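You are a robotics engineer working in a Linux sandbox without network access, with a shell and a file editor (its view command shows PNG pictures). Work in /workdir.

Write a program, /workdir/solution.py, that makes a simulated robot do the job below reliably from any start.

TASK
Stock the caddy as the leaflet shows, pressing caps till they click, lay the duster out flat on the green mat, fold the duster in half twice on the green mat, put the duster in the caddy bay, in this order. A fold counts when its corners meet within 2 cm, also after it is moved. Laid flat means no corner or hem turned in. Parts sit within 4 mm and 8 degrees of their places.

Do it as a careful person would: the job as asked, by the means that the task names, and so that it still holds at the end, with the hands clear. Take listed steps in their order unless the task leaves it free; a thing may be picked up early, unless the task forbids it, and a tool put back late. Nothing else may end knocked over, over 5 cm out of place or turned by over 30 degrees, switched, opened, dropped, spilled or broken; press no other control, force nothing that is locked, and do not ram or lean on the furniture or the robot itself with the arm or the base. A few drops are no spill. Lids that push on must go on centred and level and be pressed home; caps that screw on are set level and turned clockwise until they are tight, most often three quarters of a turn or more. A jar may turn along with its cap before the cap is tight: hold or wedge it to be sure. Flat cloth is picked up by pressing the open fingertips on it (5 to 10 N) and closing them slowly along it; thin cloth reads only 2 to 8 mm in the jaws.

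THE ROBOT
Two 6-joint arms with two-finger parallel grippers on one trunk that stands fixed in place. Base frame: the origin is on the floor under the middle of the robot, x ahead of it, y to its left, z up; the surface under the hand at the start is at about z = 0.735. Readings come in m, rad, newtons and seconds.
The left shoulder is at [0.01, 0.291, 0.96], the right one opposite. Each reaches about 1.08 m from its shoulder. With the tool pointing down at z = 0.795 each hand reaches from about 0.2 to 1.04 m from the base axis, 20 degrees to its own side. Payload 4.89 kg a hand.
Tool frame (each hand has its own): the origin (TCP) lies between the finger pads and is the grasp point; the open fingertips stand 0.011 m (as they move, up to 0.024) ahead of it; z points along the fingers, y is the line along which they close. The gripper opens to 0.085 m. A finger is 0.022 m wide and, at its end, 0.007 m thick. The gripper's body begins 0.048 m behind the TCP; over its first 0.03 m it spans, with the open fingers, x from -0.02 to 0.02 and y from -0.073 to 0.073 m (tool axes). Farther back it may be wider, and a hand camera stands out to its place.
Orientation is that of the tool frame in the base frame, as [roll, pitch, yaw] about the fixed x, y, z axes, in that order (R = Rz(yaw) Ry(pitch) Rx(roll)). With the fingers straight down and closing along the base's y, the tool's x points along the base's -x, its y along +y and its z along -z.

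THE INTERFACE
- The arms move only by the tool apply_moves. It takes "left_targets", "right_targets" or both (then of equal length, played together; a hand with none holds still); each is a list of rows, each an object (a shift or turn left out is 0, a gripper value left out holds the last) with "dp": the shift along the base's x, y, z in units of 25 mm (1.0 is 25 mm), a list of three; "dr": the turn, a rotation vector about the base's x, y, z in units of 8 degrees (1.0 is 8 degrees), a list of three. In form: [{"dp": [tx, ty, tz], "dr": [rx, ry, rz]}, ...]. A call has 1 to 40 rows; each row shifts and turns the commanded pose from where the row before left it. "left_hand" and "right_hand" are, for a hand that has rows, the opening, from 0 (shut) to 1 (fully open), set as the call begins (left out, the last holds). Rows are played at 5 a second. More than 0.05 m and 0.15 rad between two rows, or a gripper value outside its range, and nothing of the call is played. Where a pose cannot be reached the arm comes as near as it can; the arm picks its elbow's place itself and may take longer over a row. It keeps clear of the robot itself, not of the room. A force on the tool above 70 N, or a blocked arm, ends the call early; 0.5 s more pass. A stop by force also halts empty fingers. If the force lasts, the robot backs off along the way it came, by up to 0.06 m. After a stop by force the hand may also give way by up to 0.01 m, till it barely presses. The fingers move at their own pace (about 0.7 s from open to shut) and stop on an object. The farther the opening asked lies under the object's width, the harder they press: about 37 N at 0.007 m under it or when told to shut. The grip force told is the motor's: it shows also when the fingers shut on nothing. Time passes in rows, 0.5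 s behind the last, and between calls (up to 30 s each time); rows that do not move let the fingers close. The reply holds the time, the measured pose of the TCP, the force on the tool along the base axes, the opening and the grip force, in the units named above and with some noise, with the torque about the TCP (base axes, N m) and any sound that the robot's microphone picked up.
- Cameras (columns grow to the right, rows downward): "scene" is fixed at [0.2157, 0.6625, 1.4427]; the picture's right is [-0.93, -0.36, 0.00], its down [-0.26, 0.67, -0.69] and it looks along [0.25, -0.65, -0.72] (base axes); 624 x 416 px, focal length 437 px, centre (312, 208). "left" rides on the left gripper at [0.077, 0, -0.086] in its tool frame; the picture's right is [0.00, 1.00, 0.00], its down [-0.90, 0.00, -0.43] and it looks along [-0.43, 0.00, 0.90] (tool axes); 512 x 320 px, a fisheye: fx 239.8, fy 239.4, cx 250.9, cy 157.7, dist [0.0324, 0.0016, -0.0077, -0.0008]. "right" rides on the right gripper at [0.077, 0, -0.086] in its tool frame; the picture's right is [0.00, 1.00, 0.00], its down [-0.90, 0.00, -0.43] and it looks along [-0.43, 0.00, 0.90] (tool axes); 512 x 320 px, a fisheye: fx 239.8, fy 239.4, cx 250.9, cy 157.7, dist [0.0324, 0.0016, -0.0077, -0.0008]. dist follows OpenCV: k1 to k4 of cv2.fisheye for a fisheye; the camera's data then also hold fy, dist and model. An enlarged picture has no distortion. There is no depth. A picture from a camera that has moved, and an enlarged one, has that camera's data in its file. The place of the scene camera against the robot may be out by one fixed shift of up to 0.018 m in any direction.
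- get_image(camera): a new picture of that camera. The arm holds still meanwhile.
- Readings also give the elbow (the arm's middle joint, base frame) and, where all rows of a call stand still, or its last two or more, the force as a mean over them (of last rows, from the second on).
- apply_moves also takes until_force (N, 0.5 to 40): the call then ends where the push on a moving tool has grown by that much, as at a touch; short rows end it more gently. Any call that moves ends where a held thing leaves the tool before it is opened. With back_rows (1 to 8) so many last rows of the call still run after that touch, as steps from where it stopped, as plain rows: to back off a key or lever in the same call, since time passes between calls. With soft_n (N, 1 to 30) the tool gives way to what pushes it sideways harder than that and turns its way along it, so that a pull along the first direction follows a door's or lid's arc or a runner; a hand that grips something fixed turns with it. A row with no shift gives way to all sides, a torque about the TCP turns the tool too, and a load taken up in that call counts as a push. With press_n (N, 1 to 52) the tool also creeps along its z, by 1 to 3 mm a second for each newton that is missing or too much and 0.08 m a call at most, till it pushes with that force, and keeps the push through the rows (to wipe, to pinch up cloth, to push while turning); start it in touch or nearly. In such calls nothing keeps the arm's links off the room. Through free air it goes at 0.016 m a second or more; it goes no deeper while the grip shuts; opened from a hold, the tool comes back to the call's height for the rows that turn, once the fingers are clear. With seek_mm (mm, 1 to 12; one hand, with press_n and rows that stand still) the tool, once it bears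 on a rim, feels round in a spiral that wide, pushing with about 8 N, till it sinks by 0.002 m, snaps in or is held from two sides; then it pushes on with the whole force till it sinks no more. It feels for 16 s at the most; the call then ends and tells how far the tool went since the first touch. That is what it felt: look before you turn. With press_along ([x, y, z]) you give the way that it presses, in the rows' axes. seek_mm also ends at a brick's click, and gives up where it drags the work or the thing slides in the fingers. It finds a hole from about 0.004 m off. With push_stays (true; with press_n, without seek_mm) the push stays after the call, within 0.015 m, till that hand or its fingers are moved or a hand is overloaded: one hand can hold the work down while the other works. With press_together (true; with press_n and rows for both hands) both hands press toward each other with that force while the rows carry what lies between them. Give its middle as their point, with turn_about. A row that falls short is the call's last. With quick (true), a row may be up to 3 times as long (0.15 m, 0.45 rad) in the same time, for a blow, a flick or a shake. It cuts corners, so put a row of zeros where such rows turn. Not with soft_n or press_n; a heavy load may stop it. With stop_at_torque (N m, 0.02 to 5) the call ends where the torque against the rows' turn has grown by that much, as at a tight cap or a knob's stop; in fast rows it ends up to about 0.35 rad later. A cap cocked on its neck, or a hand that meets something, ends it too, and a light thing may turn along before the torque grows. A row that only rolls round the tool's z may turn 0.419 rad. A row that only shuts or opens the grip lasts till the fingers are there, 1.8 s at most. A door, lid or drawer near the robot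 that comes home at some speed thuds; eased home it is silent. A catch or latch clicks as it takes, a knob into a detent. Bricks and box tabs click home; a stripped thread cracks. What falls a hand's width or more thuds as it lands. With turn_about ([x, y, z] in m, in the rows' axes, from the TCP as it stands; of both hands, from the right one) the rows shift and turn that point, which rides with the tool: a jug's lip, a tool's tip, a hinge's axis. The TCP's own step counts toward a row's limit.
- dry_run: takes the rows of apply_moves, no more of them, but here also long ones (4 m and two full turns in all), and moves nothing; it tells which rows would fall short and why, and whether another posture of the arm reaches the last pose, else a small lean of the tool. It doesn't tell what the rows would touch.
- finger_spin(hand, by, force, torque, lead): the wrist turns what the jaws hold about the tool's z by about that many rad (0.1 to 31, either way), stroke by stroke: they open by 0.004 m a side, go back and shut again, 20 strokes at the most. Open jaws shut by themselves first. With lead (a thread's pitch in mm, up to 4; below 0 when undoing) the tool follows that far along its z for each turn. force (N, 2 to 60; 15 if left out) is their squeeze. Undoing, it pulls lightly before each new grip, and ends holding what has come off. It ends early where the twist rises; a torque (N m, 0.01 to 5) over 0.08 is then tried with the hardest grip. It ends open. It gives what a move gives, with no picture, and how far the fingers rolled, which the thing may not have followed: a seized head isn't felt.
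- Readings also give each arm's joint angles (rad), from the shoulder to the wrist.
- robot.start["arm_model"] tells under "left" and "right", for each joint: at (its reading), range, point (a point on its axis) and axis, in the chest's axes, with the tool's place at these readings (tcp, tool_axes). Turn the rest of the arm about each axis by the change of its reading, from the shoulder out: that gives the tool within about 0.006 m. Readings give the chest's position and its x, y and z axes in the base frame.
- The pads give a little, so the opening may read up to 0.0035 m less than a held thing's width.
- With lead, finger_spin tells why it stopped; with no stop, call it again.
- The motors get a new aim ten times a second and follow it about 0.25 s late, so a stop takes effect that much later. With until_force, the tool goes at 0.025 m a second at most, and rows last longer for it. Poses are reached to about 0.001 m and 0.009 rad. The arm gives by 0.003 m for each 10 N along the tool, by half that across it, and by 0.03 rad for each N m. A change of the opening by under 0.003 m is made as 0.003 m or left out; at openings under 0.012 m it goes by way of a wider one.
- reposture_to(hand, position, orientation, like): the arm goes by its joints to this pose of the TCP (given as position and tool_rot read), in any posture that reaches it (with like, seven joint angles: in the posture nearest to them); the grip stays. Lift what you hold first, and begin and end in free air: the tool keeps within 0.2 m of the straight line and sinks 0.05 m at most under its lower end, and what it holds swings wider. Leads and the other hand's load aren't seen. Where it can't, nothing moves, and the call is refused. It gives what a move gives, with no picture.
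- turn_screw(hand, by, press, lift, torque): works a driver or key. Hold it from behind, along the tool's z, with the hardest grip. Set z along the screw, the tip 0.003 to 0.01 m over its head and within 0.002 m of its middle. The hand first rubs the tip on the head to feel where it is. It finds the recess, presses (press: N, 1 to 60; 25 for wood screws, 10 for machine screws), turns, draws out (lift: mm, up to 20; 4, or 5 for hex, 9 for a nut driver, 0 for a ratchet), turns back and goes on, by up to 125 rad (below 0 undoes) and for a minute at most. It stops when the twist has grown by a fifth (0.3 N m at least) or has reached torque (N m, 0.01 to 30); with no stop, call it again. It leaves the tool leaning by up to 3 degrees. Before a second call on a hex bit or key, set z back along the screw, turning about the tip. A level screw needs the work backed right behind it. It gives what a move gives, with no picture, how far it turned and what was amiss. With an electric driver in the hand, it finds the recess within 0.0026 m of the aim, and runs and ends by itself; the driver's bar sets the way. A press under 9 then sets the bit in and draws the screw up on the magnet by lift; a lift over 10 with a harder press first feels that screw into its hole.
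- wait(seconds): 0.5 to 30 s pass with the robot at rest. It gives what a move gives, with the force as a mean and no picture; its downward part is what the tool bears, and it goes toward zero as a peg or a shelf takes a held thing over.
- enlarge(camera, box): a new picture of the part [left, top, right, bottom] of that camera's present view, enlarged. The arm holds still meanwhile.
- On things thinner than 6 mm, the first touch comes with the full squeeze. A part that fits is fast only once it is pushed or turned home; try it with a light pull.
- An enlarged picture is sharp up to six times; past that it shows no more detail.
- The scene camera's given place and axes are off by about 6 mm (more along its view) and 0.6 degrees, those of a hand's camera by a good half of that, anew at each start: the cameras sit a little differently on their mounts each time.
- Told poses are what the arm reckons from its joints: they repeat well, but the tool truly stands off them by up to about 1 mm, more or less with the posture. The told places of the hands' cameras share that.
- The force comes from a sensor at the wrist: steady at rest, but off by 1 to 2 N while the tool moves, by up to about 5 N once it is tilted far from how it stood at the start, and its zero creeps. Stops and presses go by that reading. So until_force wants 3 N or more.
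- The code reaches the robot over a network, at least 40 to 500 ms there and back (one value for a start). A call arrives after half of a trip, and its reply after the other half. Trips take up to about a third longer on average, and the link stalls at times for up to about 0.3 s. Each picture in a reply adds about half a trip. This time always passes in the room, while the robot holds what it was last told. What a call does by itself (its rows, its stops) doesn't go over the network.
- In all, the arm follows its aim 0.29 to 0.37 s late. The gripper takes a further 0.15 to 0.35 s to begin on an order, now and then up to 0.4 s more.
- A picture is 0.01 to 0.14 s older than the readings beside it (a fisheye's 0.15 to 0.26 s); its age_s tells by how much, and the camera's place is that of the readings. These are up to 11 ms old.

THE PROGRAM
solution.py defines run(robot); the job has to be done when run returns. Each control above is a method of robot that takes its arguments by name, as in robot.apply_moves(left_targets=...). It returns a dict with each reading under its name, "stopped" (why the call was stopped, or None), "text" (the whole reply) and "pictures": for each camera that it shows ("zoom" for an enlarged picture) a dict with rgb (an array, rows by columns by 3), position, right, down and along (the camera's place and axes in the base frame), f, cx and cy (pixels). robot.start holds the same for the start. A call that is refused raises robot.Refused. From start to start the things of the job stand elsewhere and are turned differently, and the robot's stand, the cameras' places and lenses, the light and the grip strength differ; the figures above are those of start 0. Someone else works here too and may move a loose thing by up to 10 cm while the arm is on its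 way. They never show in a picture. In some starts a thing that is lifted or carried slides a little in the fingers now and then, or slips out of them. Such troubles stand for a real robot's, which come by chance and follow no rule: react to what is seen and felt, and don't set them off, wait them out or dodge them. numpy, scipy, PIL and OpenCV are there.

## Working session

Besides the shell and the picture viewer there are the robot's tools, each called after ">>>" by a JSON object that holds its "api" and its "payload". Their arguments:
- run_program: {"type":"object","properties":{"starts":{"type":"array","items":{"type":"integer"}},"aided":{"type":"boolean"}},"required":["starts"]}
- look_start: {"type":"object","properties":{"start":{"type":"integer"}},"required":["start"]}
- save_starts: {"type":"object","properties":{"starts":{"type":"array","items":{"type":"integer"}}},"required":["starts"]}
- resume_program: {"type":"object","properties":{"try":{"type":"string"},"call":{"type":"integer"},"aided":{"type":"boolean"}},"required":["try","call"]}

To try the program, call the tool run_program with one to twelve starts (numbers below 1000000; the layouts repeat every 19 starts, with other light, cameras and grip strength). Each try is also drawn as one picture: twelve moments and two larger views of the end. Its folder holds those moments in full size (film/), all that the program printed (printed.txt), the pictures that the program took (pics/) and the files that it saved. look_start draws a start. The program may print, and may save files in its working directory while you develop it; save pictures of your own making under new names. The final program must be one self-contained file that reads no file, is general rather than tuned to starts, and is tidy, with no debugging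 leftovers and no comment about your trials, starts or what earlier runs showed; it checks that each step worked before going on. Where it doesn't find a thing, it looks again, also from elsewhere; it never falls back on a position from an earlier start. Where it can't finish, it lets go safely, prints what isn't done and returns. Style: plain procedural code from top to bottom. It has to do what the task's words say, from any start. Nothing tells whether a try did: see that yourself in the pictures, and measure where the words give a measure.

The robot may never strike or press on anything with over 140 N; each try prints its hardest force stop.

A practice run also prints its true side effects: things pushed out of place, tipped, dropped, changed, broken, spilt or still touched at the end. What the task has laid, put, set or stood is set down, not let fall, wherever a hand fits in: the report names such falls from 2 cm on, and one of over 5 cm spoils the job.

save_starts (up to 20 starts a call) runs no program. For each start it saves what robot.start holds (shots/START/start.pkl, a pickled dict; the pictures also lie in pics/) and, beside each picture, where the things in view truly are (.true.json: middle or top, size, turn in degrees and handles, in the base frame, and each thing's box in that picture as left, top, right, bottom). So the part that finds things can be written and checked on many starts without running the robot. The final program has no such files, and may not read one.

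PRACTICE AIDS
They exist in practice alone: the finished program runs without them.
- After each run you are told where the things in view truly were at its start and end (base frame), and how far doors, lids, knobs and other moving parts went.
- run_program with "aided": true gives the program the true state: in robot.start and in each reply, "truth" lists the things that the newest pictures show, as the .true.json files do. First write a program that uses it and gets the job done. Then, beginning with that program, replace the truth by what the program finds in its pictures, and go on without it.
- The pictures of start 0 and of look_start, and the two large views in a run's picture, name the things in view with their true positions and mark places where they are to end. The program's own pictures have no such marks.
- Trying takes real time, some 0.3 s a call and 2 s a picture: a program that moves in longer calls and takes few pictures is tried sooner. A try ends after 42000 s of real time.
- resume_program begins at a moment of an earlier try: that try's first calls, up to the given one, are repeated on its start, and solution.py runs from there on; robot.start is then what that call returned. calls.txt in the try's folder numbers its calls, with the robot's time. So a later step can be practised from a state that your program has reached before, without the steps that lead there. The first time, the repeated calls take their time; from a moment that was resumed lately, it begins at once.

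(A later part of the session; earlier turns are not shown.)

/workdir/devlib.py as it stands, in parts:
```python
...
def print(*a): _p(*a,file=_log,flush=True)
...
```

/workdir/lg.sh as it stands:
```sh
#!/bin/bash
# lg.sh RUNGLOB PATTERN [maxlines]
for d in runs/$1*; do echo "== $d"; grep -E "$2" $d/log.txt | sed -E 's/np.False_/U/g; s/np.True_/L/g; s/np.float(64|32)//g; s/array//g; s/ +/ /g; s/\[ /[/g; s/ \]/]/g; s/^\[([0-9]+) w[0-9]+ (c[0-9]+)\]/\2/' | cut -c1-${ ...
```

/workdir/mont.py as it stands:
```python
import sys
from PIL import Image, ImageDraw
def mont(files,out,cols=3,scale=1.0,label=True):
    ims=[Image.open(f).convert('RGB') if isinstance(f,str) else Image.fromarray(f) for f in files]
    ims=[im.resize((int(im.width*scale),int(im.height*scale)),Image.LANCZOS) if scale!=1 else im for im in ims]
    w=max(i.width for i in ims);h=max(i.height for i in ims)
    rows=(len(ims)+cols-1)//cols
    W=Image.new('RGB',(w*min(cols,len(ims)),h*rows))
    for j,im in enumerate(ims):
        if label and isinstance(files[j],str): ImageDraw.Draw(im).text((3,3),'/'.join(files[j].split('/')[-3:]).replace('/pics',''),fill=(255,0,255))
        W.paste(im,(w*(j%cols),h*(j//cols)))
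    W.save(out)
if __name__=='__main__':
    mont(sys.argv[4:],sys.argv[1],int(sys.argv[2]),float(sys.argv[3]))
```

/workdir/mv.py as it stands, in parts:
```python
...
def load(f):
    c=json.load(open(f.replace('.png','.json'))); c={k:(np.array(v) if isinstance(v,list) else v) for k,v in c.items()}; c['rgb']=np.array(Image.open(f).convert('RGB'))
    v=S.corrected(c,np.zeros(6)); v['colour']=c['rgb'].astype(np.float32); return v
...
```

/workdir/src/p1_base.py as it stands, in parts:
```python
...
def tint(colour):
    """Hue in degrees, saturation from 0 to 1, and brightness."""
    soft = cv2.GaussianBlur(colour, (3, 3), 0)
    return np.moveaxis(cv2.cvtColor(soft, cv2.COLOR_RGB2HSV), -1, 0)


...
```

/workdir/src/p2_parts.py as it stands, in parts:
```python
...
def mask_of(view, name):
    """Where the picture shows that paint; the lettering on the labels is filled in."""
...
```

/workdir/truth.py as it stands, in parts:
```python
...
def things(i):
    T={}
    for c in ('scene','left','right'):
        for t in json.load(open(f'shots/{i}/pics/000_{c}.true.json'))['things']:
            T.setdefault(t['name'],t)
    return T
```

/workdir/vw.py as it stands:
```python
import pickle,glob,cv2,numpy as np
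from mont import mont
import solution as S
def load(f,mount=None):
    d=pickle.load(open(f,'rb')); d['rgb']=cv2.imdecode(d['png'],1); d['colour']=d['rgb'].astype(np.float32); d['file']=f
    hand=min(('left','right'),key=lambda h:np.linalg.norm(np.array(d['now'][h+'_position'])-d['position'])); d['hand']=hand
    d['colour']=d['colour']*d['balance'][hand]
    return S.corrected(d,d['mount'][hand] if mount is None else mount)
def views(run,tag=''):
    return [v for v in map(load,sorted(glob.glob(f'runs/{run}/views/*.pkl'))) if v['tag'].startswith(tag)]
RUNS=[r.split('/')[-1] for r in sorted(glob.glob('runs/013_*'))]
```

```bash
cd /workdir && cat > sv.py <<'E'
import sys,pickle,cv2,numpy as np
from mont import mont
# sv.py cols size RUN:n,n,n RUN:n ...
cols,size=int(sys.argv[1]),int(sys.argv[2]); ims=[]
for a in sys.argv[3:]:
    run,ns=a.split(':')
    for n in ns.split(','):
        d=pickle.load(open(f'runs/{run}/views/{int(n):03d}.pkl','rb')); im=cv2.resize(cv2.imdecode(d['png'],1),(size,size),interpolation=cv2.INTER_AREA)
        cv2.putText(im,run.split('start')[-1]+':'+n,(4,14),0,0.45,(255,0,255),1); ims.append(im)
mont(ims,'v/b.png',cols)
E
python3 sv.py 4 380 056_start23:66,74,77,82,150,154 056_start33:177,146
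```

```text
(no output)
```

View /workdir/v/b.png

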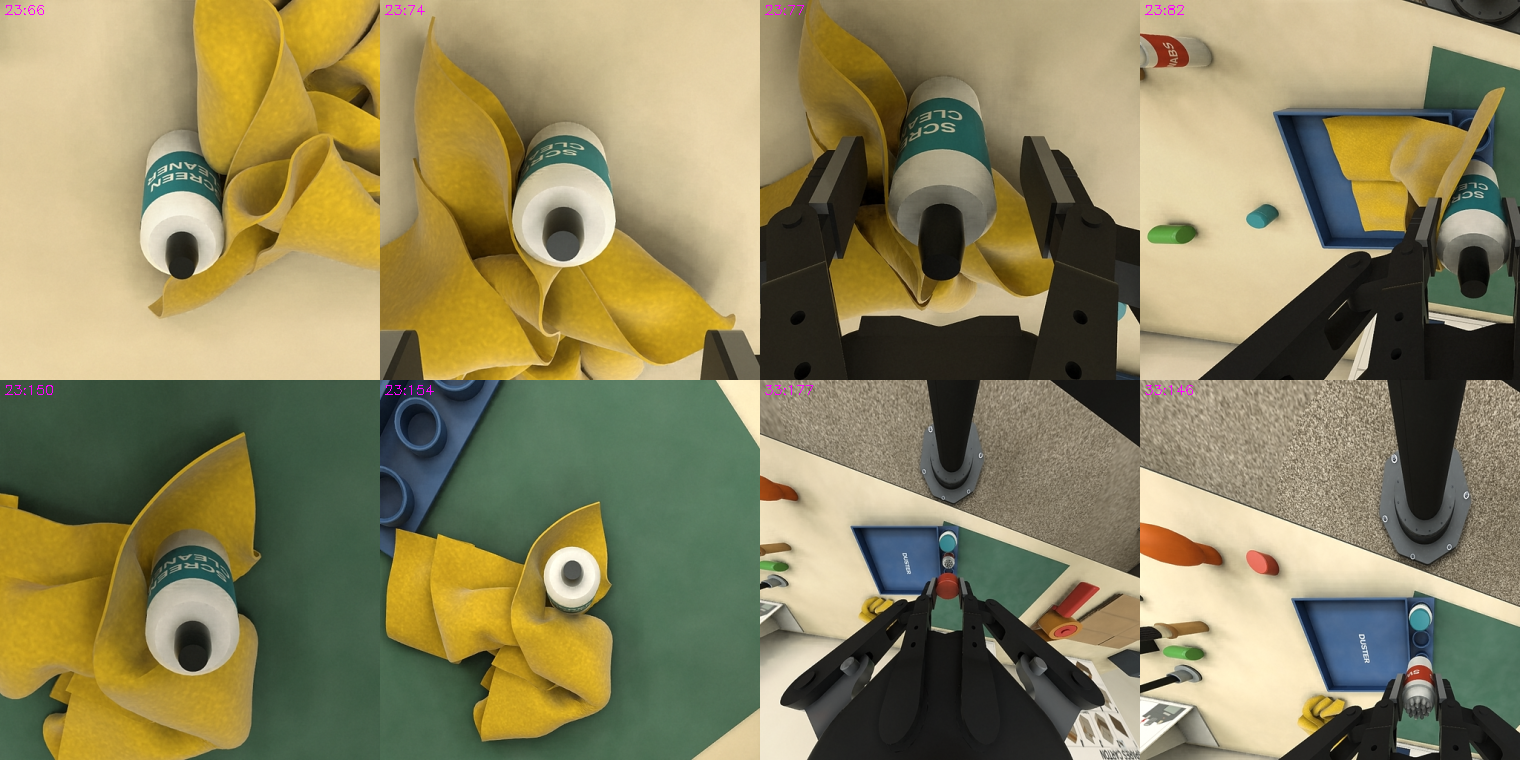

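```bash
cd /workdir && python3 - <<'E'
import pickle,cv2,numpy as np
from mont import mont
d=pickle.load(open('runs/056_start23/views/070.pkl','rb')); a=cv2.resize(cv2.imdecode(d['png'],1),(500,500))
b=cv2.imread('runs/056_start23/clutter_070.png')[...,::-1][90:190,90:190]; b=cv2.resize(b,(500,500),interpolation=0)
mont([a,b],'v/b.png',2)
E
cat truth.py; ls shots; python3 - <<'E'
import json,glob,numpy as np,sys
sys.path.insert(0,'/workdir')
from truth import things
for i in range(19):
    T=things(i); d=T['duster']
    o=sorted((round(float(np.linalg.norm(np.array(t['centre'][:2])-d['centre'][:2])),3),n) for n,t in T.items() if 'centre' in t and n!='duster')
    print(i,d['centre'],d.get('size'),d['top_z'],o[:3])
E
```

```text
import json,glob,pickle
def things(i):
    T={}
    for c in ('scene','left','right'):
        for t in json.load(open(f'shots/{i}/pics/000_{c}.true.json'))['things']:
            T.setdefault(t['name'],t)
    return T
0
1
10
11
12
13
14
15
16
17
18
2
3
4
5
6
7
8
9
0 [0.694, -0.178, 0.755] None 0.805 [(0.133, 'cleaner bottle'), (0.208, 'bottle cap'), (0.222, 'dusting brush')]
1 [0.831, -0.123, 0.755] None 0.789 [(0.144, 'dusting brush'), (0.193, 'tube cap'), (0.266, 'cleaning caddy')]
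2 [0.736, -0.087, 0.755] None 0.789 [(0.107, 'swab tube'), (0.201, 'brush cap'), (0.236, 'cleaner bottle')]
3 [0.73, -0.116, 0.755] None 0.789 [(0.158, 'cleaner bottle'), (0.171, 'brush cap'), (0.246, 'tube cap')]
4 [0.669, -0.2, 0.757] None 0.808 [(0.06, 'cleaner bottle'), (0.133, 'bottle cap'), (0.168, 'brush cap')]
5 [0.774, -0.115, 0.755] None 0.789 [(0.138, 'air blower'), (0.156, 'dusting brush'), (0.178, 'bottle cap')]
6 [0.709, 0.032, 0.755] None 0.789 [(0.129, 'brush cap'), (0.141, 'tube cap'), (0.221, 'cleaner bottle')]
7 [0.668, -0.136, 0.751] None 0.787 [(0.077, 'cleaner bottle'), (0.235, 'brush cap'), (0.245, 'air blower')]
8 [0.69, -0.027, 0.755] None 0.789 [(0.156, 'swab tube'), (0.175, 'bottle cap'), (0.187, 'cleaner bottle')]
9 [0.791, -0.118, 0.756] None 0.805 [(0.116, 'air blower'), (0.142, 'swab tube'), (0.255, 'dusting brush')]
10 [0.78, -0.197, 0.755] None 0.789 [(0.15, 'dusting brush'), (0.173, 'bottle cap'), (0.175, 'cleaner bottle')]
11 [0.693, -0.084, 0.755] None 0.806 [(0.111, 'swab tube'), (0.167, 'cleaner bottle'), (0.243, 'brush cap')]
12 [0.789, -0.116, 0.756] None 0.808 [(0.186, 'air blower'), (0.194, 'tube cap'), (0.276, 'bottle cap')]
13 [0.834, -0.021, 0.755] None 0.789 [(0.108, 'brush cap'), (0.214, 'cleaner bottle'), (0.215, 'dusting brush')]
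14 [0.798, -0.026, 0.752] None 0.786 [(0.202, 'bottle cap'), (0.241, 'cleaner bottle'), (0.279, 'cleaning caddy')]
15 [0.839, -0.075, 0.754] None 0.799 [(0.109, 'tube cap'), (0.22, 'bottle cap'), (0.288, 'cleaning caddy')]
16 [0.692, -0.175, 0.754] None 0.801 [(0.211, 'brush cap'), (0.237, 'air blower'), (0.279, 'cleaning caddy')]
17 [0.694, -0.183, 0.752] None 0.793 [(0.101, 'cleaner bottle'), (0.203, 'dusting brush'), (0.267, 'brush cap')]
18 [0.822, -0.19, 0.757] None 0.802 [(0.137, 'cleaner bottle'), (0.22, 'bottle cap'), (0.252, 'tube cap')]
```

View /workdir/v/b.png

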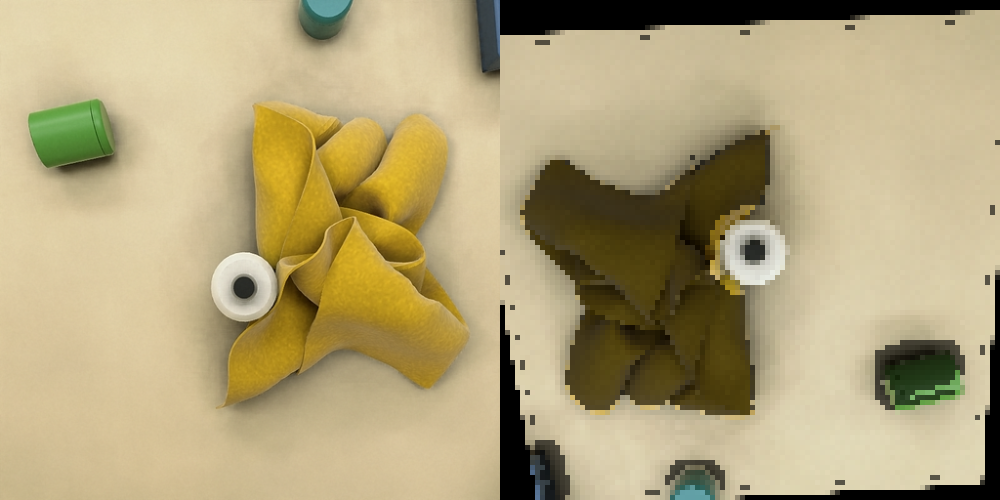

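```bash
cd /workdir && cat plans.py; W=190 ./lg.sh 056_start32 "." 400 | sed -n '/^c421/,/^c506/p' | cut -c1-200; python3 plans.py 5 320 056_start32:421-505 056_start0:518-602 056_start25:516-600 056_start22:432-586
```

```text
import sys,glob,re,cv2,numpy as np
# plans.py cols size RUN[:from-to] ... -> v/b.png : cropped plan views
cols,size=int(sys.argv[1]),int(sys.argv[2]); tiles=[]
for a in sys.argv[3:]:
    r,_,rg=a.partition(':'); lo,hi=(map(int,rg.split('-')) if rg else (0,99999))
    fs=sorted(glob.glob(f'runs/{r}/plan_*.png'),key=lambda f:int(re.findall(r'(\d+)\.png',f)[0]))
    for f in fs:
        n=int(re.findall(r'(\d+)\.png',f)[0])
        if not lo<=n<=hi: continue
        im=cv2.resize(cv2.imread(f)[70:530,70:530],(size,size),interpolation=cv2.INTER_AREA)
        cv2.putText(im,f"{r.split('start')[1]}:{n}",(3,14),0,0.5,(255,255,255),1); tiles.append(im)
while len(tiles)%cols: tiles.append(np.zeros_like(tiles[0]))
cv2.imwrite('v/b.png',np.vstack([np.hstack(tiles[i:i+cols]) for i in range(0,len(tiles),cols)]))
c421 T view 0.6 0.769 [[536, 247, 739], [717, 105, 754], [631, 332, 747], [686, 458, 738]]
c421 folded? 0 share 0.59
c421 STAGE 0 2
c421 edges [(1.04, [0.66, 0.47], [0.54, 0.25]), (1.52, [0.72, 0.47], [0.54, 0.25]), (2.29, [0.54, 0.25], [0.72, 0.1])]
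c422 edge lay flip [(0.014), (0.014)] [(0.6), (1.9)]
c433 STOP stopped in row 1 (right hand): the held thing left the tool; the commanded pose is now the measured one
c433 pinched ['right', 'left'] [0.0, 0.0025] [0.7641, 0.7649]
c442 T view 0.59 0.767 [[543, 251, 738], [727, 110, 753], [631, 339, 747], [702, 446, 744]]
c442 folded? 0 share 0.58
c442 STAGE 0 3
c442 edges [(1.05, [0.72, 0.48], [0.54, 0.25]), (2.02, [0.54, 0.25], [0.73, 0.11])]
c443 edge lay flip [(0.0), (0.038)] [(-0.2), (1.9)]
c454 pinched ['right', 'left'] [0.0, 0.0029] [0.7648, 0.7661]
c463 T view 0.6 0.768 [[544, 250, 738], [730, 113, 753], [633, 341, 745], [697, 450, 741]]
c463 folded? 0 share 0.6
c463 STAGE 0 4
c463 edges [(1.54, [0.73, 0.48], [0.54, 0.25]), (2.07, [0.54, 0.25], [0.73, 0.11])]
c464 edge lay flip [(0.0), (0.026)] [(-0.2), (1.9)]
c475 pinched ['right', 'left'] [0.0, 0.0025] [0.7643, 0.7644]
c484 T view 0.6 0.768 [[554, 251, 738], [740, 123, 752], [639, 352, 749], [697, 456, 739]]
c484 folded? 0 share 0.6
c484 STAGE 0 5
c484 edges [(1.43, [0.73, 0.49], [0.55, 0.25]), (1.96, [0.55, 0.25], [0.74, 0.12])]
c485 edge lay flip [(0.0), (0.014)] [(-0.2), (2.0)]
c496 STOP stopped in row 1 (right hand): the held thing left the tool; the commanded pose is now the measured one
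c496 pinched ['right', 'left'] [0.0, 0.0021] [0.764, 0.7638]
c505 T view 0.6 0.767 [[560, 256, 738], [747, 133, 753], [644, 361, 752], [698, 461, 739]]
c505 folded? 0 share 0.6
c505 STAGE 0 6
c516 pinched ['right'] [0.0029] [0.764]
c526 T trails 0.39 0.918 [[-3, 55, -191], [4, -7, -31], [114, 36, -193], [48, 296, -184]]
c536 pinched ['left'] [0.0025] [0.7647]
c539 span 0.347 [0.1 -2.5 0.1] [-0.2 4.4 -1.2] 0.0025 0.0025
c540 T stretched 0.44 1.084 [[-56, -197, -141], [33, -375, -32], [59, -172, -191], [-6, -2, -28]]
c549 TXT right hand out of reach, approached as far as the arm can: row 1 (row 1: joint 3 at its end (1 is at the shoulder); short by 0.009 m and 0.0 rad)
c555 T view 0.51 0.766 [[532, 256, 741], [726, 87, 744], [559, 272, 738], [680, 463, 739]]
c555 folded? 0 share 0.49
c555 STAGE 0 7
c555 edges [(1.33, [0.68, 0.46], [0.53, 0.26]), (1.38, [0.53, 0.26], [0.73, 0.09])]
c556 edge lay flip [(0.0), (0.014)] [(0.3), (1.6)]
c567 pinched ['right', 'left'] [0.0021, 0.0025] [0.7647, 0.7634]
c570 span 0.218 [-0.7 -2.8 -0.9] [0. 4. -1.] 0.0025 0.0021
c571 T stretched 0.1 1.098 [[0, -225, -40], [17, -269, -270], [-16, 16, -273], [-2, -8, -11]]
c578 TXT right hand out of reach, approached as far as the arm can: row 3 (row 3: joint 3 at its end (1 is at the shoulder); short by 0.01 m and 0.0 rad)
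c579 TXT right hand out of reach, approached as far as the arm can: row 2 (row 2: joint 3 at its end (1 is at the shoulder); short by 0.031 m and 0.0 rad)
c580 TXT right hand out of reach, approached as far as the arm can: row 1 (row 1: joint 3 at its end (1 is at the shoulder); short by 0.011 m and 0.0 rad)
c586 T view 0.98 0.752 [[755, 137, 738], [474, 105, 742], [434, 392, 743], [699, 394, 752]]
c586 folded? 0 share 0.97 [-10. -5. -1. 4.] [1. 8. 3. 33.] -5 22
c586 STAGE 0 8
c586 corner right 0.007 draw
c595 corner left 0.033 wipe
c606 T view 0.98 0.755 [[755, 137, 738], [470, 102, 738], [434, 392, 743], [712, 412, 755]]
c606 folded? 0 share 0.97 [-10. -5. -1. 4.] [0. 4. 3. 20.] -5 14
c606 STAGE 0 9
c606 corner left 0.02 draw
c620 T view 0.98 0.755 [[755, 137, 738], [470, 102, 738], [434, 392, 743], [711, 411, 755]]
c620 folded? 0 share 0.97 [-11. -5. -1. 4.] [1. 4. 3. 21.] -5 15
c620 STAGE 0 10
c620 edges [(-0.09, [0.43, 0.39], [0.47, 0.1]), (0.76, [0.47, 0.1], [0.75, 0.14]), (1.07, [0.72, 0.4], [0.43, 0.39]), (1.83, [0.75, 0.14], [0.72, 0.4])]
c621 edge lay flip [(0.0), (0.0)] [(-2.2), (2.5)]
c632 pinched ['right', 'left'] [0.0025, 0.0015] [0.7646, 0.7643]
c635 span 0.258 [-0.1 -2.3 -0.2] [0.4 4.5 -1.2] 0.0015 0.0025
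c636 T stretched 0.09 1.085 [[35, -283, -287], [22, -271, -20], [0, -12, -6], [4, -4, -275]]
c643 TXT right hand out of reach, approached as far as the arm can: row 7 (row 7: joint 3 at its end (1 is at the shoulder); short by 0.012 m and 0.0 rad)
c644 TXT right hand out of reach, approached as far as the arm can: row 1 (row 1: joint 3 at its end (1 is at the shoulder); short by 0.012 m and 0.0 rad)
c645 TXT right hand out of reach, approached as far as the arm can: row 1 (row 1: joint 3 at its end (1 is at the shoulder); short by 0.012 m and 0.0 rad)
c651 T view 0.99 0.753 [[453, 107, 749], [725, 150, 753], [712, 425, 738], [433, 392, 752]]
c651 folded? 0 share 0.99 [-2. -1. -1. -0.] [12. 3. 16. 5.] -2 11
c651 STAGE 0 11
c651 corner left 0.011 draw
c659 corner right 0.014 wipe
c671 T view 0.99 0.755 [[453, 107, 749], [736, 144, 755], [712, 425, 738], [434, 394, 742]]
c671 folded? 0 share 0.99 [-1. -1. -1. -1.] [16. 2. 7. 5.] -2 11
c671 STAGE 0 12
c671 edges [(0.6, [0.45, 0.11], [0.74, 0.14]), (0.71, [0.43, 0.39], [0.45, 0.11]), (0.96, [0.74, 0.14], [0.71, 0.42]), (1.14, [0.71, 0.42], [0.43, 0.39])]
c672 edge lay same [(0.0), (0.0)] [(-2.2), (-0.7)]
c683 pinched ['right', 'left'] [0.0021, 0.0021] [0.7645, 0.7652]
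c686 span 0.263 [-0.2 -2.2 -0.9] [-0.2 4.2 -0.9] 0.0021 0.0021
c687 T stretched 0.06 1.085 [[25, -288, -6], [-1, -5, -6], [-3, 32, -272], [21, -247, -289]]
c694 TXT right hand out of reach, approached as far as the arm can: row 8 (row 8: joint 3 at its end (1 is at the shoulder); short by 0.012 m and 0.0 rad)
c695 TXT right hand out of reach, approached as far as the arm can: row 1 (row 1: joint 3 at its end (1 is at the shoulder); short by 0.011 m and 0.0 rad)
c696 TXT right hand out of reach, approached as far as the arm can: row 1 (row 1: joint 3 at its end (1 is at the shoulder); short by 0.011 m and 0.0 rad)
c702 T view 1.0 0.754 [[741, 140, 741], [707, 421, 754], [426, 414, 738], [450, 133, 747]]
c702 folded? 0 share 0.99 [-6. 0. 0. 2.] [5. 12. 1. 12.] -3 9
c702 STAGE 0 13
c702 corner right 0.012 draw
c711 corner left 0.005 draw
c719 corner left 0.012 draw
c732 T view 1.0 0.752 [[741, 140, 741], [711, 425, 752], [423, 416, 738], [446, 127, 744]]
c732 folded? 0 share 0.99 [-4. 0. 0. 1.] [2. 6. 1. 8.] -3 7
c732 STAGE 1 0
c732 FAILED KeyError('enough')
c733 SPREAD 421 [287, 288, 290, 295] [[161, -137, -3], [131, 148, 8], [-157, 139, -6], [-134, -150, 0]]
```

View /workdir/v/b.png

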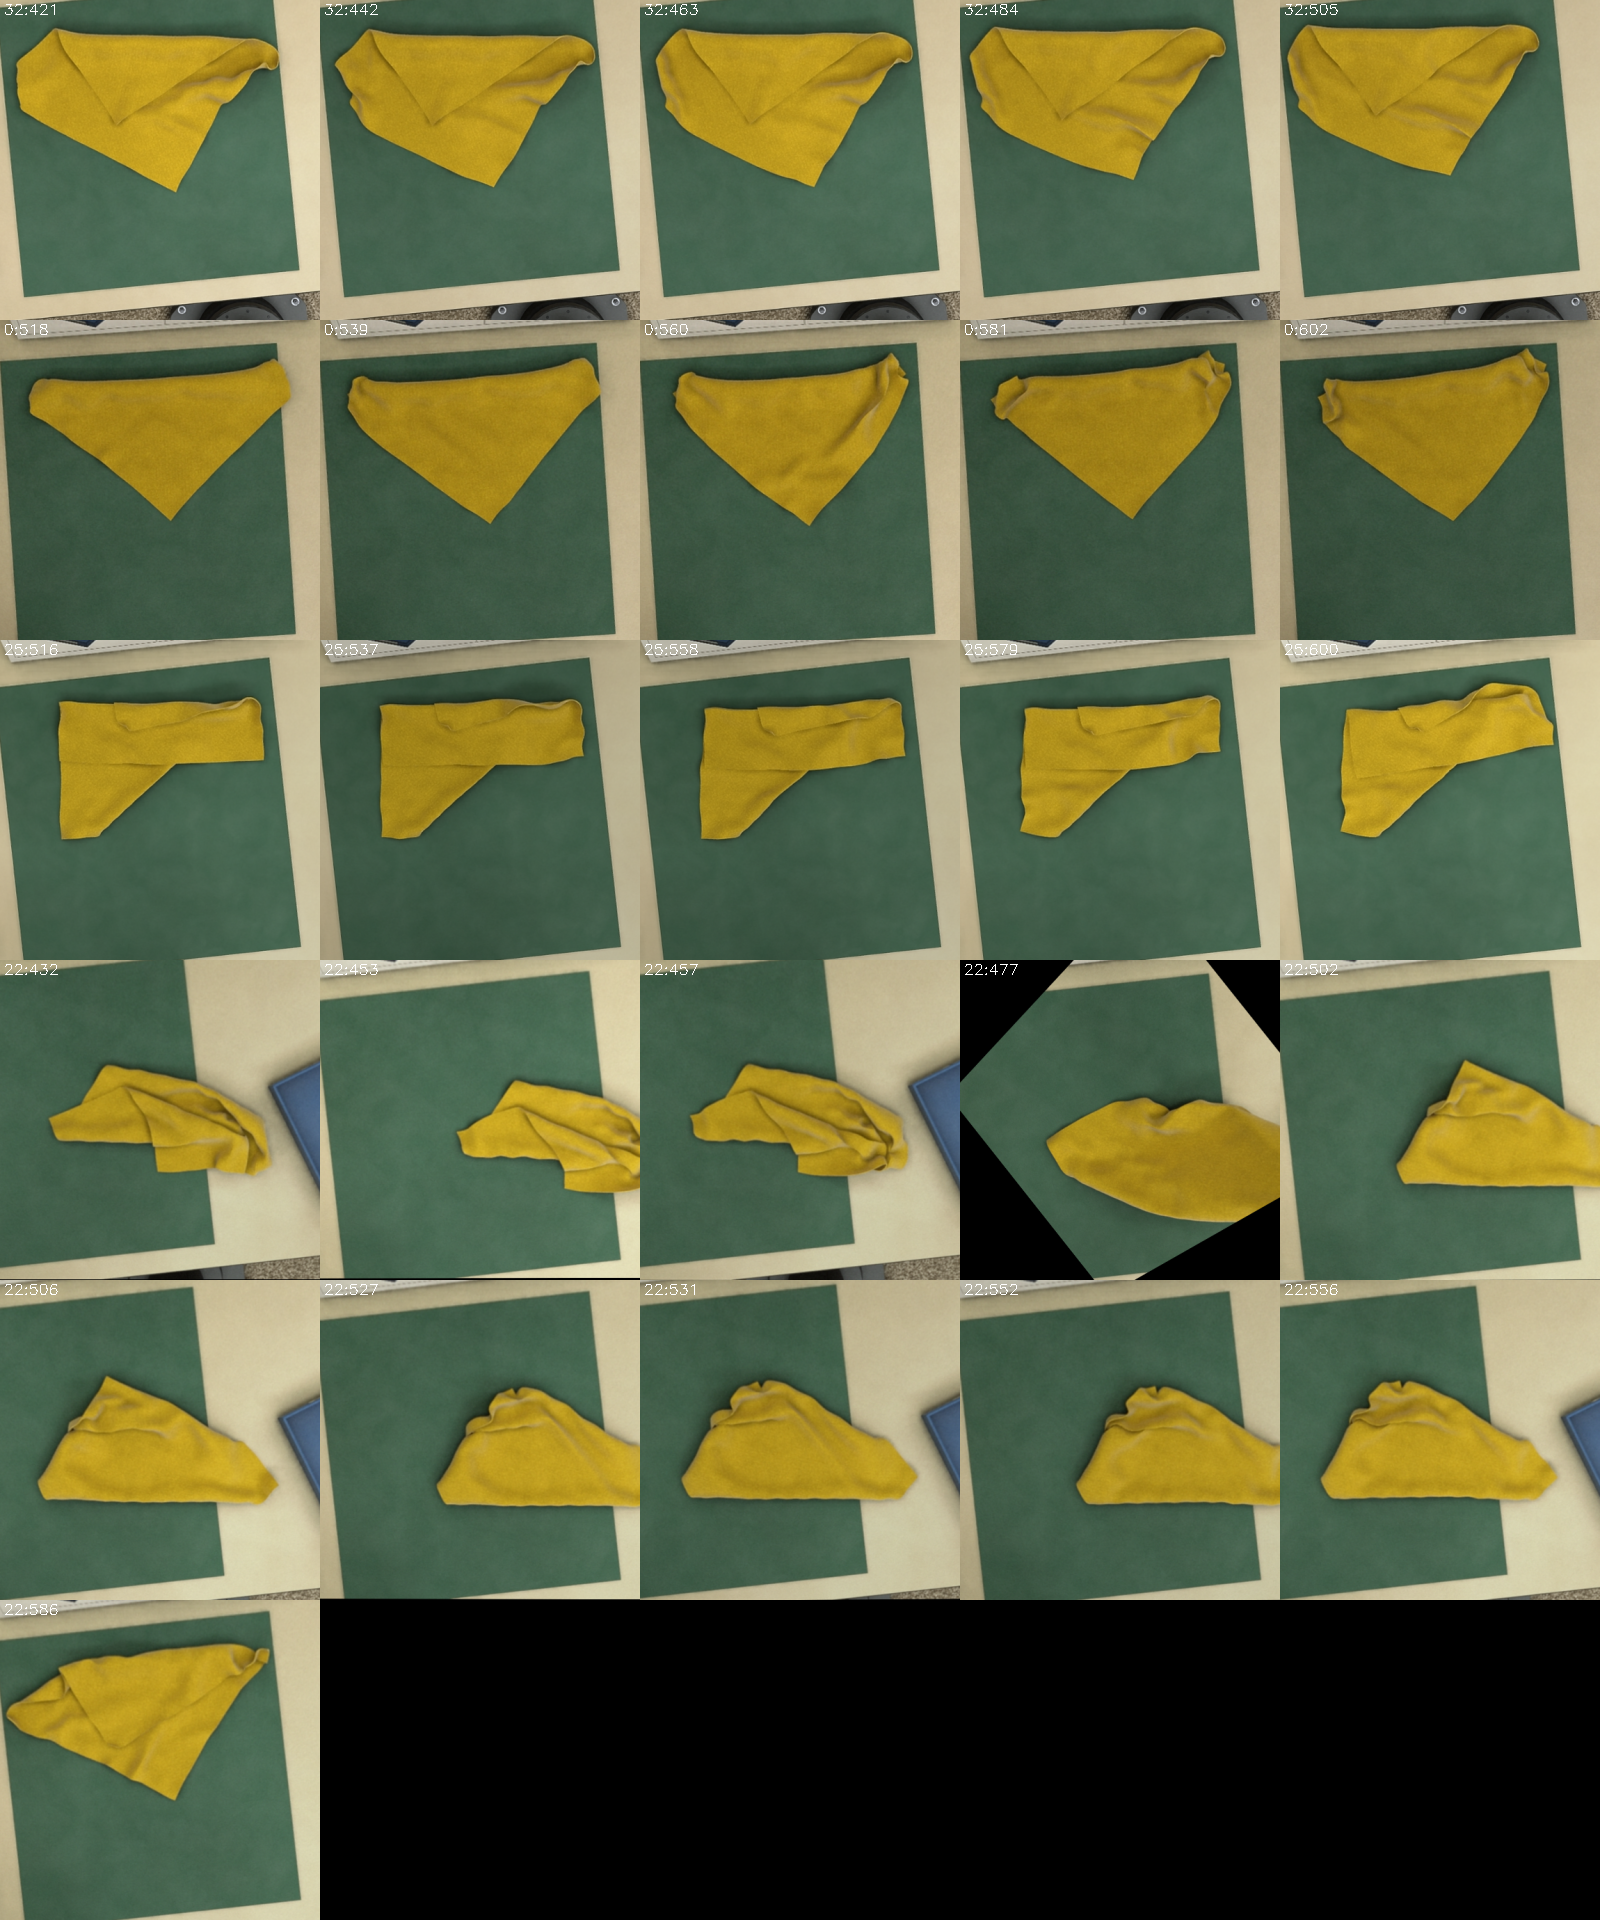

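```bash
cd /workdir && W=150 ./lg.sh 056_start37 "." 900 | sed -n '/^c552/,$p' | grep -v -E "STAGE|edges|stretched"; W=170 ./lg.sh 056_start35 "." 900 | sed -n '/^c608/,/^c685/p' | grep -v STAGE;  W=170 ./lg.sh 056_start22 "." 900 | sed -n '/^c695/,$p' | grep -v STAGE; W=170 ./lg.sh 056_start0 "." 900 | sed -n '/^c817/,$p' | grep -v STAGE
```

```text
c552 T view 0.99 0.756 [[455, 50, 751], [490, 328, 744], [771, 313, 738], [744, 23, 738]]
c552 folded? 0 share 0.99 [-1. -1. -1. 0.] [5. 4. 3. 10.] -2 7
c552 corner left 0.01 draw
c573 T view 0.99 0.751 [[455, 50, 751], [490, 328, 739], [771, 313, 738], [744, 23, 738]]
c573 folded? 0 share 1.0 [-1. -1. -0. 0.] [4. 3. 4. 10.] -4 6
c574 edge lay flip [(0.0), (0.0)] [(0.5), (2.2)]
c585 pinched ['right', 'left'] [0.0021, 0.0021] [0.7631, 0.7647]
c588 span 0.27 [0.2 -1. 0.] [0.3 2.5 -1.4] 0.0021 0.0021
c603 T view 1.0 0.746 [[760, 15, 738], [769, 299, 745], [489, 332, 740], [468, 40, 746]]
c603 folded? 0 share 1.0 [-2. -0. 1. 2.] [1. 2. 10. 4.] -2 7
c603 corner left 0.01 draw
c624 T view 1.0 0.746 [[760, 15, 738], [770, 299, 745], [489, 332, 740], [468, 40, 746]]
c624 folded? 0 share 1.0 [-1. -0. 1. 2.] [2. 2. 11. 4.] -2 7
c625 edge lay flip [(0.0), (0.0)] [(-2.4), (2.3)]
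c636 pinched ['right', 'left'] [0.0021, 0.0018] [0.7633, 0.7642]
c639 span 0.272 [-0.2 -1.2 0.1] [0.4 2.3 -1.2] 0.0018 0.0021
c654 T view 1.0 0.749 [[457, 26, 741], [476, 313, 738], [764, 308, 744], [749, 19, 747]]
c654 folded? 0 share 1.01 [-1. -0. 2. 2.] [2. 3. 2. 10.] -3 7
c654 corner left 0.009 draw
c675 T view 1.0 0.747 [[457, 26, 741], [473, 317, 738], [764, 308, 744], [749, 19, 747]]
c675 folded? 0 share 1.01 [-1. -0. 2. 2.] [2. 3. 2. 8.] -3 5
c686 pinched ['right', 'left'] [0.0024, 0.0024] [0.7636, 0.764]
c703 T view 0.5 0.748 [[473, 220, 738], [477, 217, 740], [770, 205, 742], [768, 205, 738]]
c703 folded? 1 share 0.5 [-1. 1. 1. 1.] [1. 1. 7. 4.] -3 5
c714 scooped right 2 0.0 0.0003 0.0024
c724 scooped left 2 0.0 0.0001 0.0018
c725 T scooped 0.48 0.762 [[-18, -17, -27], [-18, -24, -15], [272, -14, -26], [273, -16, -30]]
c727 STOP stopped in row 6 (left hand): the held thing left the tool; the commanded pose is now the measured one
c730 T placed 0.44 0.77 [[-16, -67, -34], [-14, -76, -33], [268, -22, -30], [269, -24, -34]]
c739 T view 0.45 0.771 [[479, 163, 738], [481, 153, 739], [763, 208, 742], [764, 206, 738]]
c743 T view 0.45 0.771 [[479, 163, 738], [481, 153, 739], [763, 208, 742], [764, 206, 738]]
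c743 folded? 2 share 0.44
c743 folded? 1 share 0.44 [-9. 10. -44. 18.] [9. 24. 1. 17.] -19 12
c743 folded? 0 share 0.44
c743 FAILED KeyError('enough')
c744 SPREAD 288 [10, 287, 5, 288] [[-143, -19, -1], [-141, -30, 0], [141, 25, 3], [142, 23, -1]]
c608 T view 1.0 0.747 [[358, 39, 738], [381, 327, 741], [674, 309, 746], [648, 22, 738]]
c608 folded? 0 share 1.0 [-1. -1. -0. 2.] [5. 7. 1. 6.] -2 5
c619 pinched ['right', 'left'] [0.0025, 0.0028] [0.7645, 0.765]
c636 T view 0.5 0.767 [[404, 205, 751], [384, 227, 767], [670, 203, 753], [665, 202, 747]]
c636 folded? 1 share 0.5 [-1. 0. -2. 1.] [2. 0. 5. 7.] -3 6
c647 scooped right 2 0.0 -0.0001 0.0087
c657 scooped left 2 0.0 0.0003 0.0028
c658 T scooped 0.49 0.76 [[2, -17, -19], [-18, -9, -12], [266, -30, -16], [264, -32, -21]]
c659 DRY right hand would fall short: row 7, 8 (row 7: joint 6 at its end (1 is at the shoulder); short by 0.01 m and 0.052 rad; another posture of t
c660 DRY right hand would fall short: row 7, 8 (row 7: joint 6 at its end (1 is at the shoulder); short by 0.01 m and 0.052 rad; another posture of t
c661 DRY right hand would fall short: row 7, 8 (row 7: joint 6 at its end (1 is at the shoulder); short by 0.01 m and 0.052 rad; another posture of t
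c662 DRY right hand would fall short: row 7, 8 (row 7: joint 6 at its end (1 is at the shoulder); short by 0.01 m and 0.052 rad; another posture of t
c663 DRY right hand would fall short: row 7, 8 (row 7: joint 6 at its end (1 is at the shoulder); short by 0.01 m and 0.052 rad; another posture of t
c664 DRY right hand would fall short: row 7, 8 (row 7: joint 6 at its end (1 is at the shoulder); short by 0.01 m and 0.052 rad; another posture of t
c665 DRY right hand would fall short: row 7, 8 (row 7: joint 6 at its end (1 is at the shoulder); short by 0.01 m and 0.052 rad; another posture of t
c666 DRY right hand would fall short: row 7, 8 (row 7: joint 6 at its end (1 is at the shoulder); short by 0.01 m and 0.052 rad; another posture of t
c667 DRY right hand would fall short: row 7, 8 (row 7: joint 6 at its end (1 is at the shoulder); short by 0.01 m and 0.052 rad; another posture of t
c669 STOP stopped in row 6 (right hand): the held thing left the tool; the commanded pose is now the measured one
c672 T placed 0.45 0.766 [[-1, -17, -20], [-18, -9, -12], [266, -40, -20], [262, -42, -25]]
c681 T view 0.46 0.766 [[409, 234, 758], [386, 232, 766], [668, 203, 752], [665, 201, 747]]
c685 T view 0.46 0.766 [[409, 234, 758], [386, 232, 766], [668, 203, 752], [665, 201, 747]]
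c695 T view 1.0 0.749 [[378, 317, 749], [398, 31, 738], [693, 54, 741], [665, 347, 744]]
c695 folded? 0 share 1.0 [-3. -1. 1. 5.] [5. 6. 3. 3.] -2 4
c706 pinched ['right', 'left'] [0.002, 0.0024] [0.7642, 0.7633]
c723 T view 0.5 0.753 [[371, 194, 753], [369, 196, 738], [664, 231, 738], [660, 227, 747]]
c723 folded? 1 share 0.5 [-1. 1. -3. 2.] [6. 1. 1. 3.] -3 4
c734 scooped right 2 0.0 0.0006 0.002
c744 scooped left 2 0.0 -0.0005 0.002
c745 T scooped 0.48 0.758 [[-20, -18, -19], [-10, -14, -15], [278, 31, -30], [268, 29, -20]]
c748 T placed 0.23 0.77 [[21, -23, -13], [14, -17, -11], [26, -6, -38], [16, -8, -27]]
c757 T view 0.26 0.761 [[669, 228, 740], [658, 227, 746], [664, 231, 738], [654, 232, 738]]
c757 folded? 2 share 0.24 [-4. -4. -0. 2.] [3. 2. 3. 7.] -3 5
c762 track [-0.4 0.1 0.] 0.0 0.025
c772 scooped right 4 0.0 0.0007 0.0052
c787 T view 0.26 0.771 [[511, -169, 744], [501, -173, 751], [500, -166, 742], [494, -170, 743]]
c787 folded? 2 share 0.24 [-7. -6. -1. 1.] [2. 4. 0. 11.] -6 7
c791 track [0.5 0.3 0.] 0.0 0.048
c792 DRY right hand would fall short: row 6, 7, 8, 9, 10 (row 6: joint 6 at its end (1 is at the shoulder); short by 0.008 m and 0.14 rad; another po
c793 DRY right hand would fall short: row 7, 8, 9 (row 7: joint 6 at its end (1 is at the shoulder); short by 0.014 m and 0.262 rad; another posture 
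c796 wall 1 -0.01 -2.17 [-0. 0.0006 -0.0002] [0.2 -0.7 -0.2]
c797 wall gap 0.004 [0.7 -1.2 -0.1] [0.07, 0.01, -0.01]
c799 T caddy [0.478, -0.253, 0.754] 116.0 3 0.0044 [-0.8 -0.3 -6.6] [-0.2, -0.51, -0.09]
c801 T caddy [0.48, -0.149, 0.756] 67.0 4 0.0048 [0.7 -1.9 -6.1] [-0.51, -0.02, -0.06]
c809 track [3.6 6.1 0.] 0.621 0.024
c810 DONE
c811 SPREAD 17 [13, 11, 8, 17] [[7, -6, -1], [-3, -2, 6], [2, 3, -3], [-5, 6, -2]]
c817 T view 0.95 0.756 [[625, 297, 748], [605, 53, 756], [365, -20, 743], [340, 257, 740]]
c817 folded? 0 share 0.96 [-10. -2. -2. -0.] [8. 3. 41. 3.] -4 29
c817 corner left 0.008 draw
c825 corner right 0.038 wipe
c837 T view 0.97 0.752 [[625, 297, 748], [650, 19, 743], [365, -20, 743], [337, 259, 738]]
c837 folded? 0 share 0.97 [-10. -2. -1. 1.] [6. 3. 10. 3.] -4 7
c837 corner right 0.01 draw
c846 corner left 0.006 draw
c859 T view 0.97 0.752 [[625, 297, 748], [650, 18, 744], [365, -20, 743], [336, 260, 738]]
c859 folded? 0 share 0.98 [-8. -2. -2. 1.] [7. 3. 9. 2.] -4 6
c870 pinched ['right', 'left'] [0.0024, 0.0024] [0.7638, 0.7649]
c887 T view 0.5 0.772 [[626, 192, 772], [614, 191, 752], [333, 183, 738], [339, 183, 741]]
c887 folded? 1 share 0.49 [-4. 1. -1. 1.] [7. 1. 1. 7.] -4 6
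c887 FAILED KeyError('enough')
c888 SPREAD 295 [23, 281, 7, 289] [[148, 5, 21], [136, 4, 1], [-145, -4, -13], [-139, -4, -10]]
```

```bash
cd /workdir && python3 plans.py 4 400 056_start35:608-636 056_start0:859-887 056_start22:695-787 056_start37:573-624 056_start37:703-703
```

```text
(no output)
```

View /workdir/v/b.png

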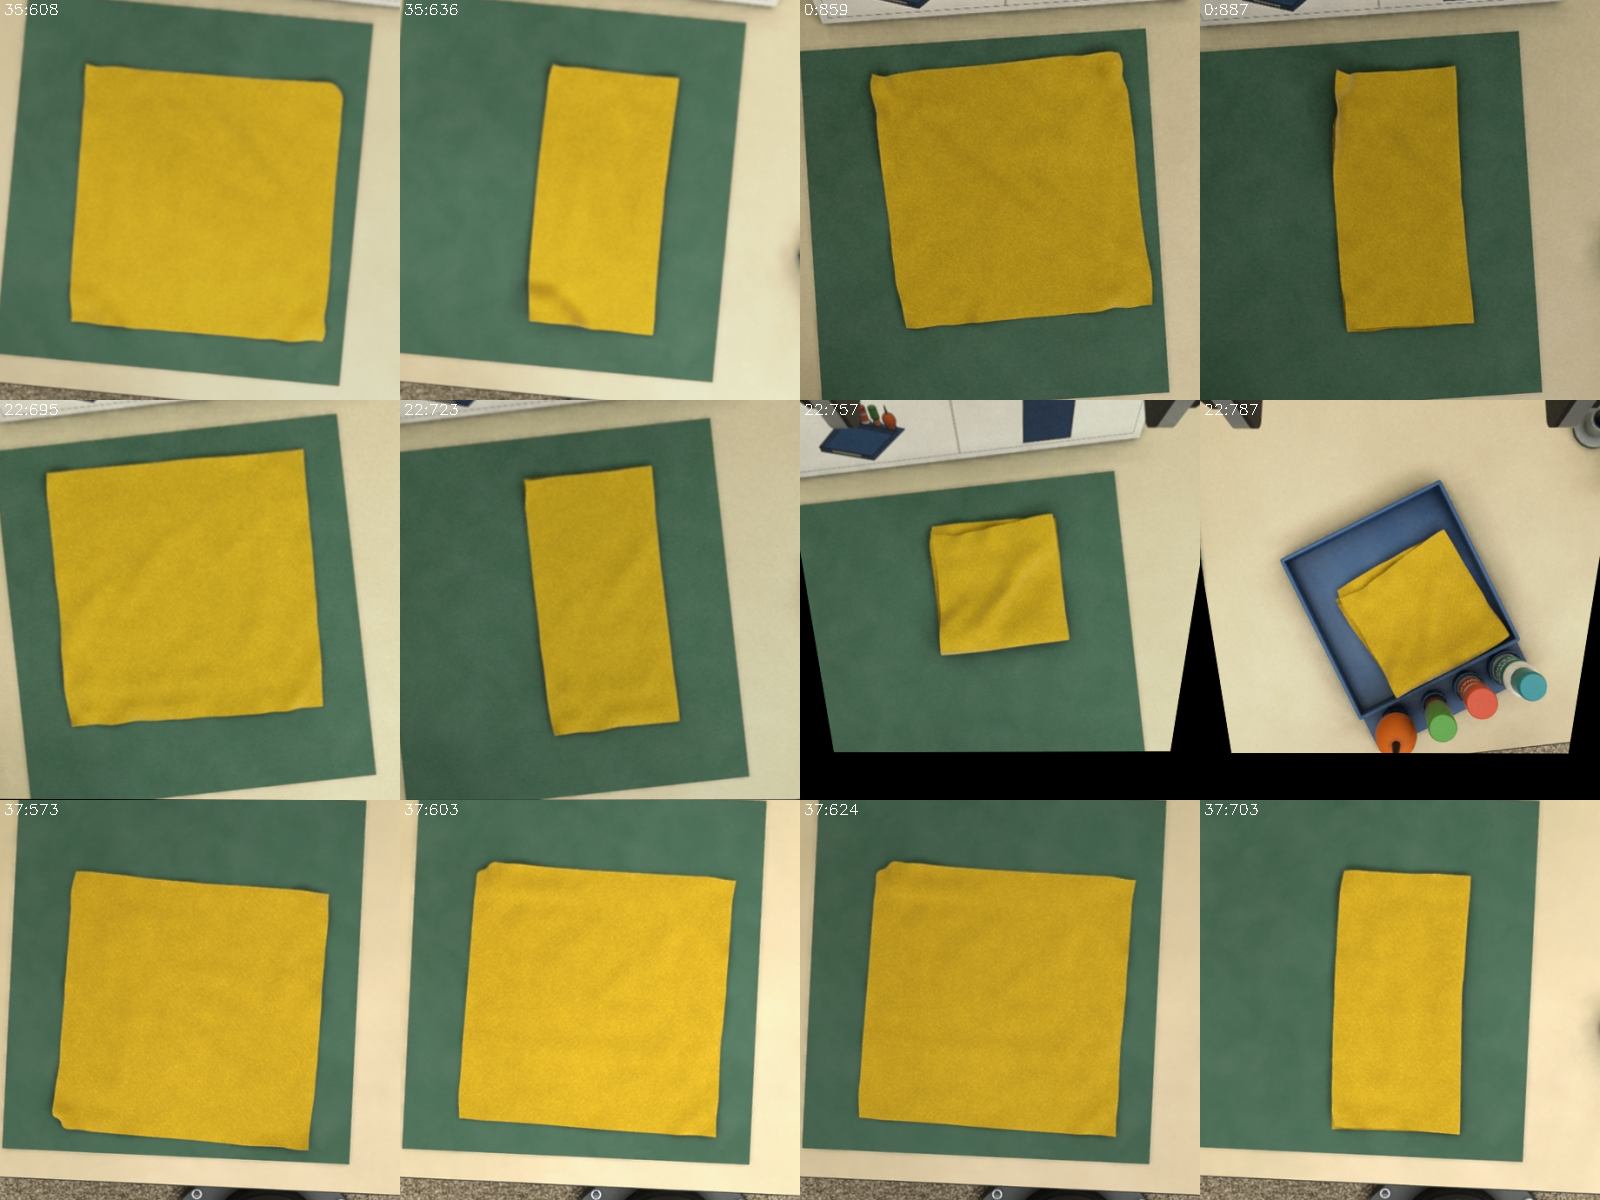

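```bash
cd /workdir
python3 - <<'E'
import numpy as np,cv2
from vw import *
ims=[]
for n in (150,154):
    v=load(f'runs/056_start23/views/{n}.pkl'); m=S.mask_of(v,'teal'); h,s,b=S.tint(v['colour'])
    print(np.percentile(h[(h>100)&(h<200)],[5,25,50,75,90,95,99]).round(), np.percentile(s[m],[5,25,50,75,95]).round(2))
    ims.append(cv2.resize(np.where(m[...,None],[255,0,255],v['rgb']).astype(np.uint8),(400,400)))
mont(ims,'v/b.png',2)
E
```

```text
[126. 135. 137. 139. 140. 141. 176.] [0.11 0.32 0.5  0.57 0.63]
[132. 138. 139. 141. 142. 142. 143.] [0.28 0.32 0.34 0.38 0.42]
```

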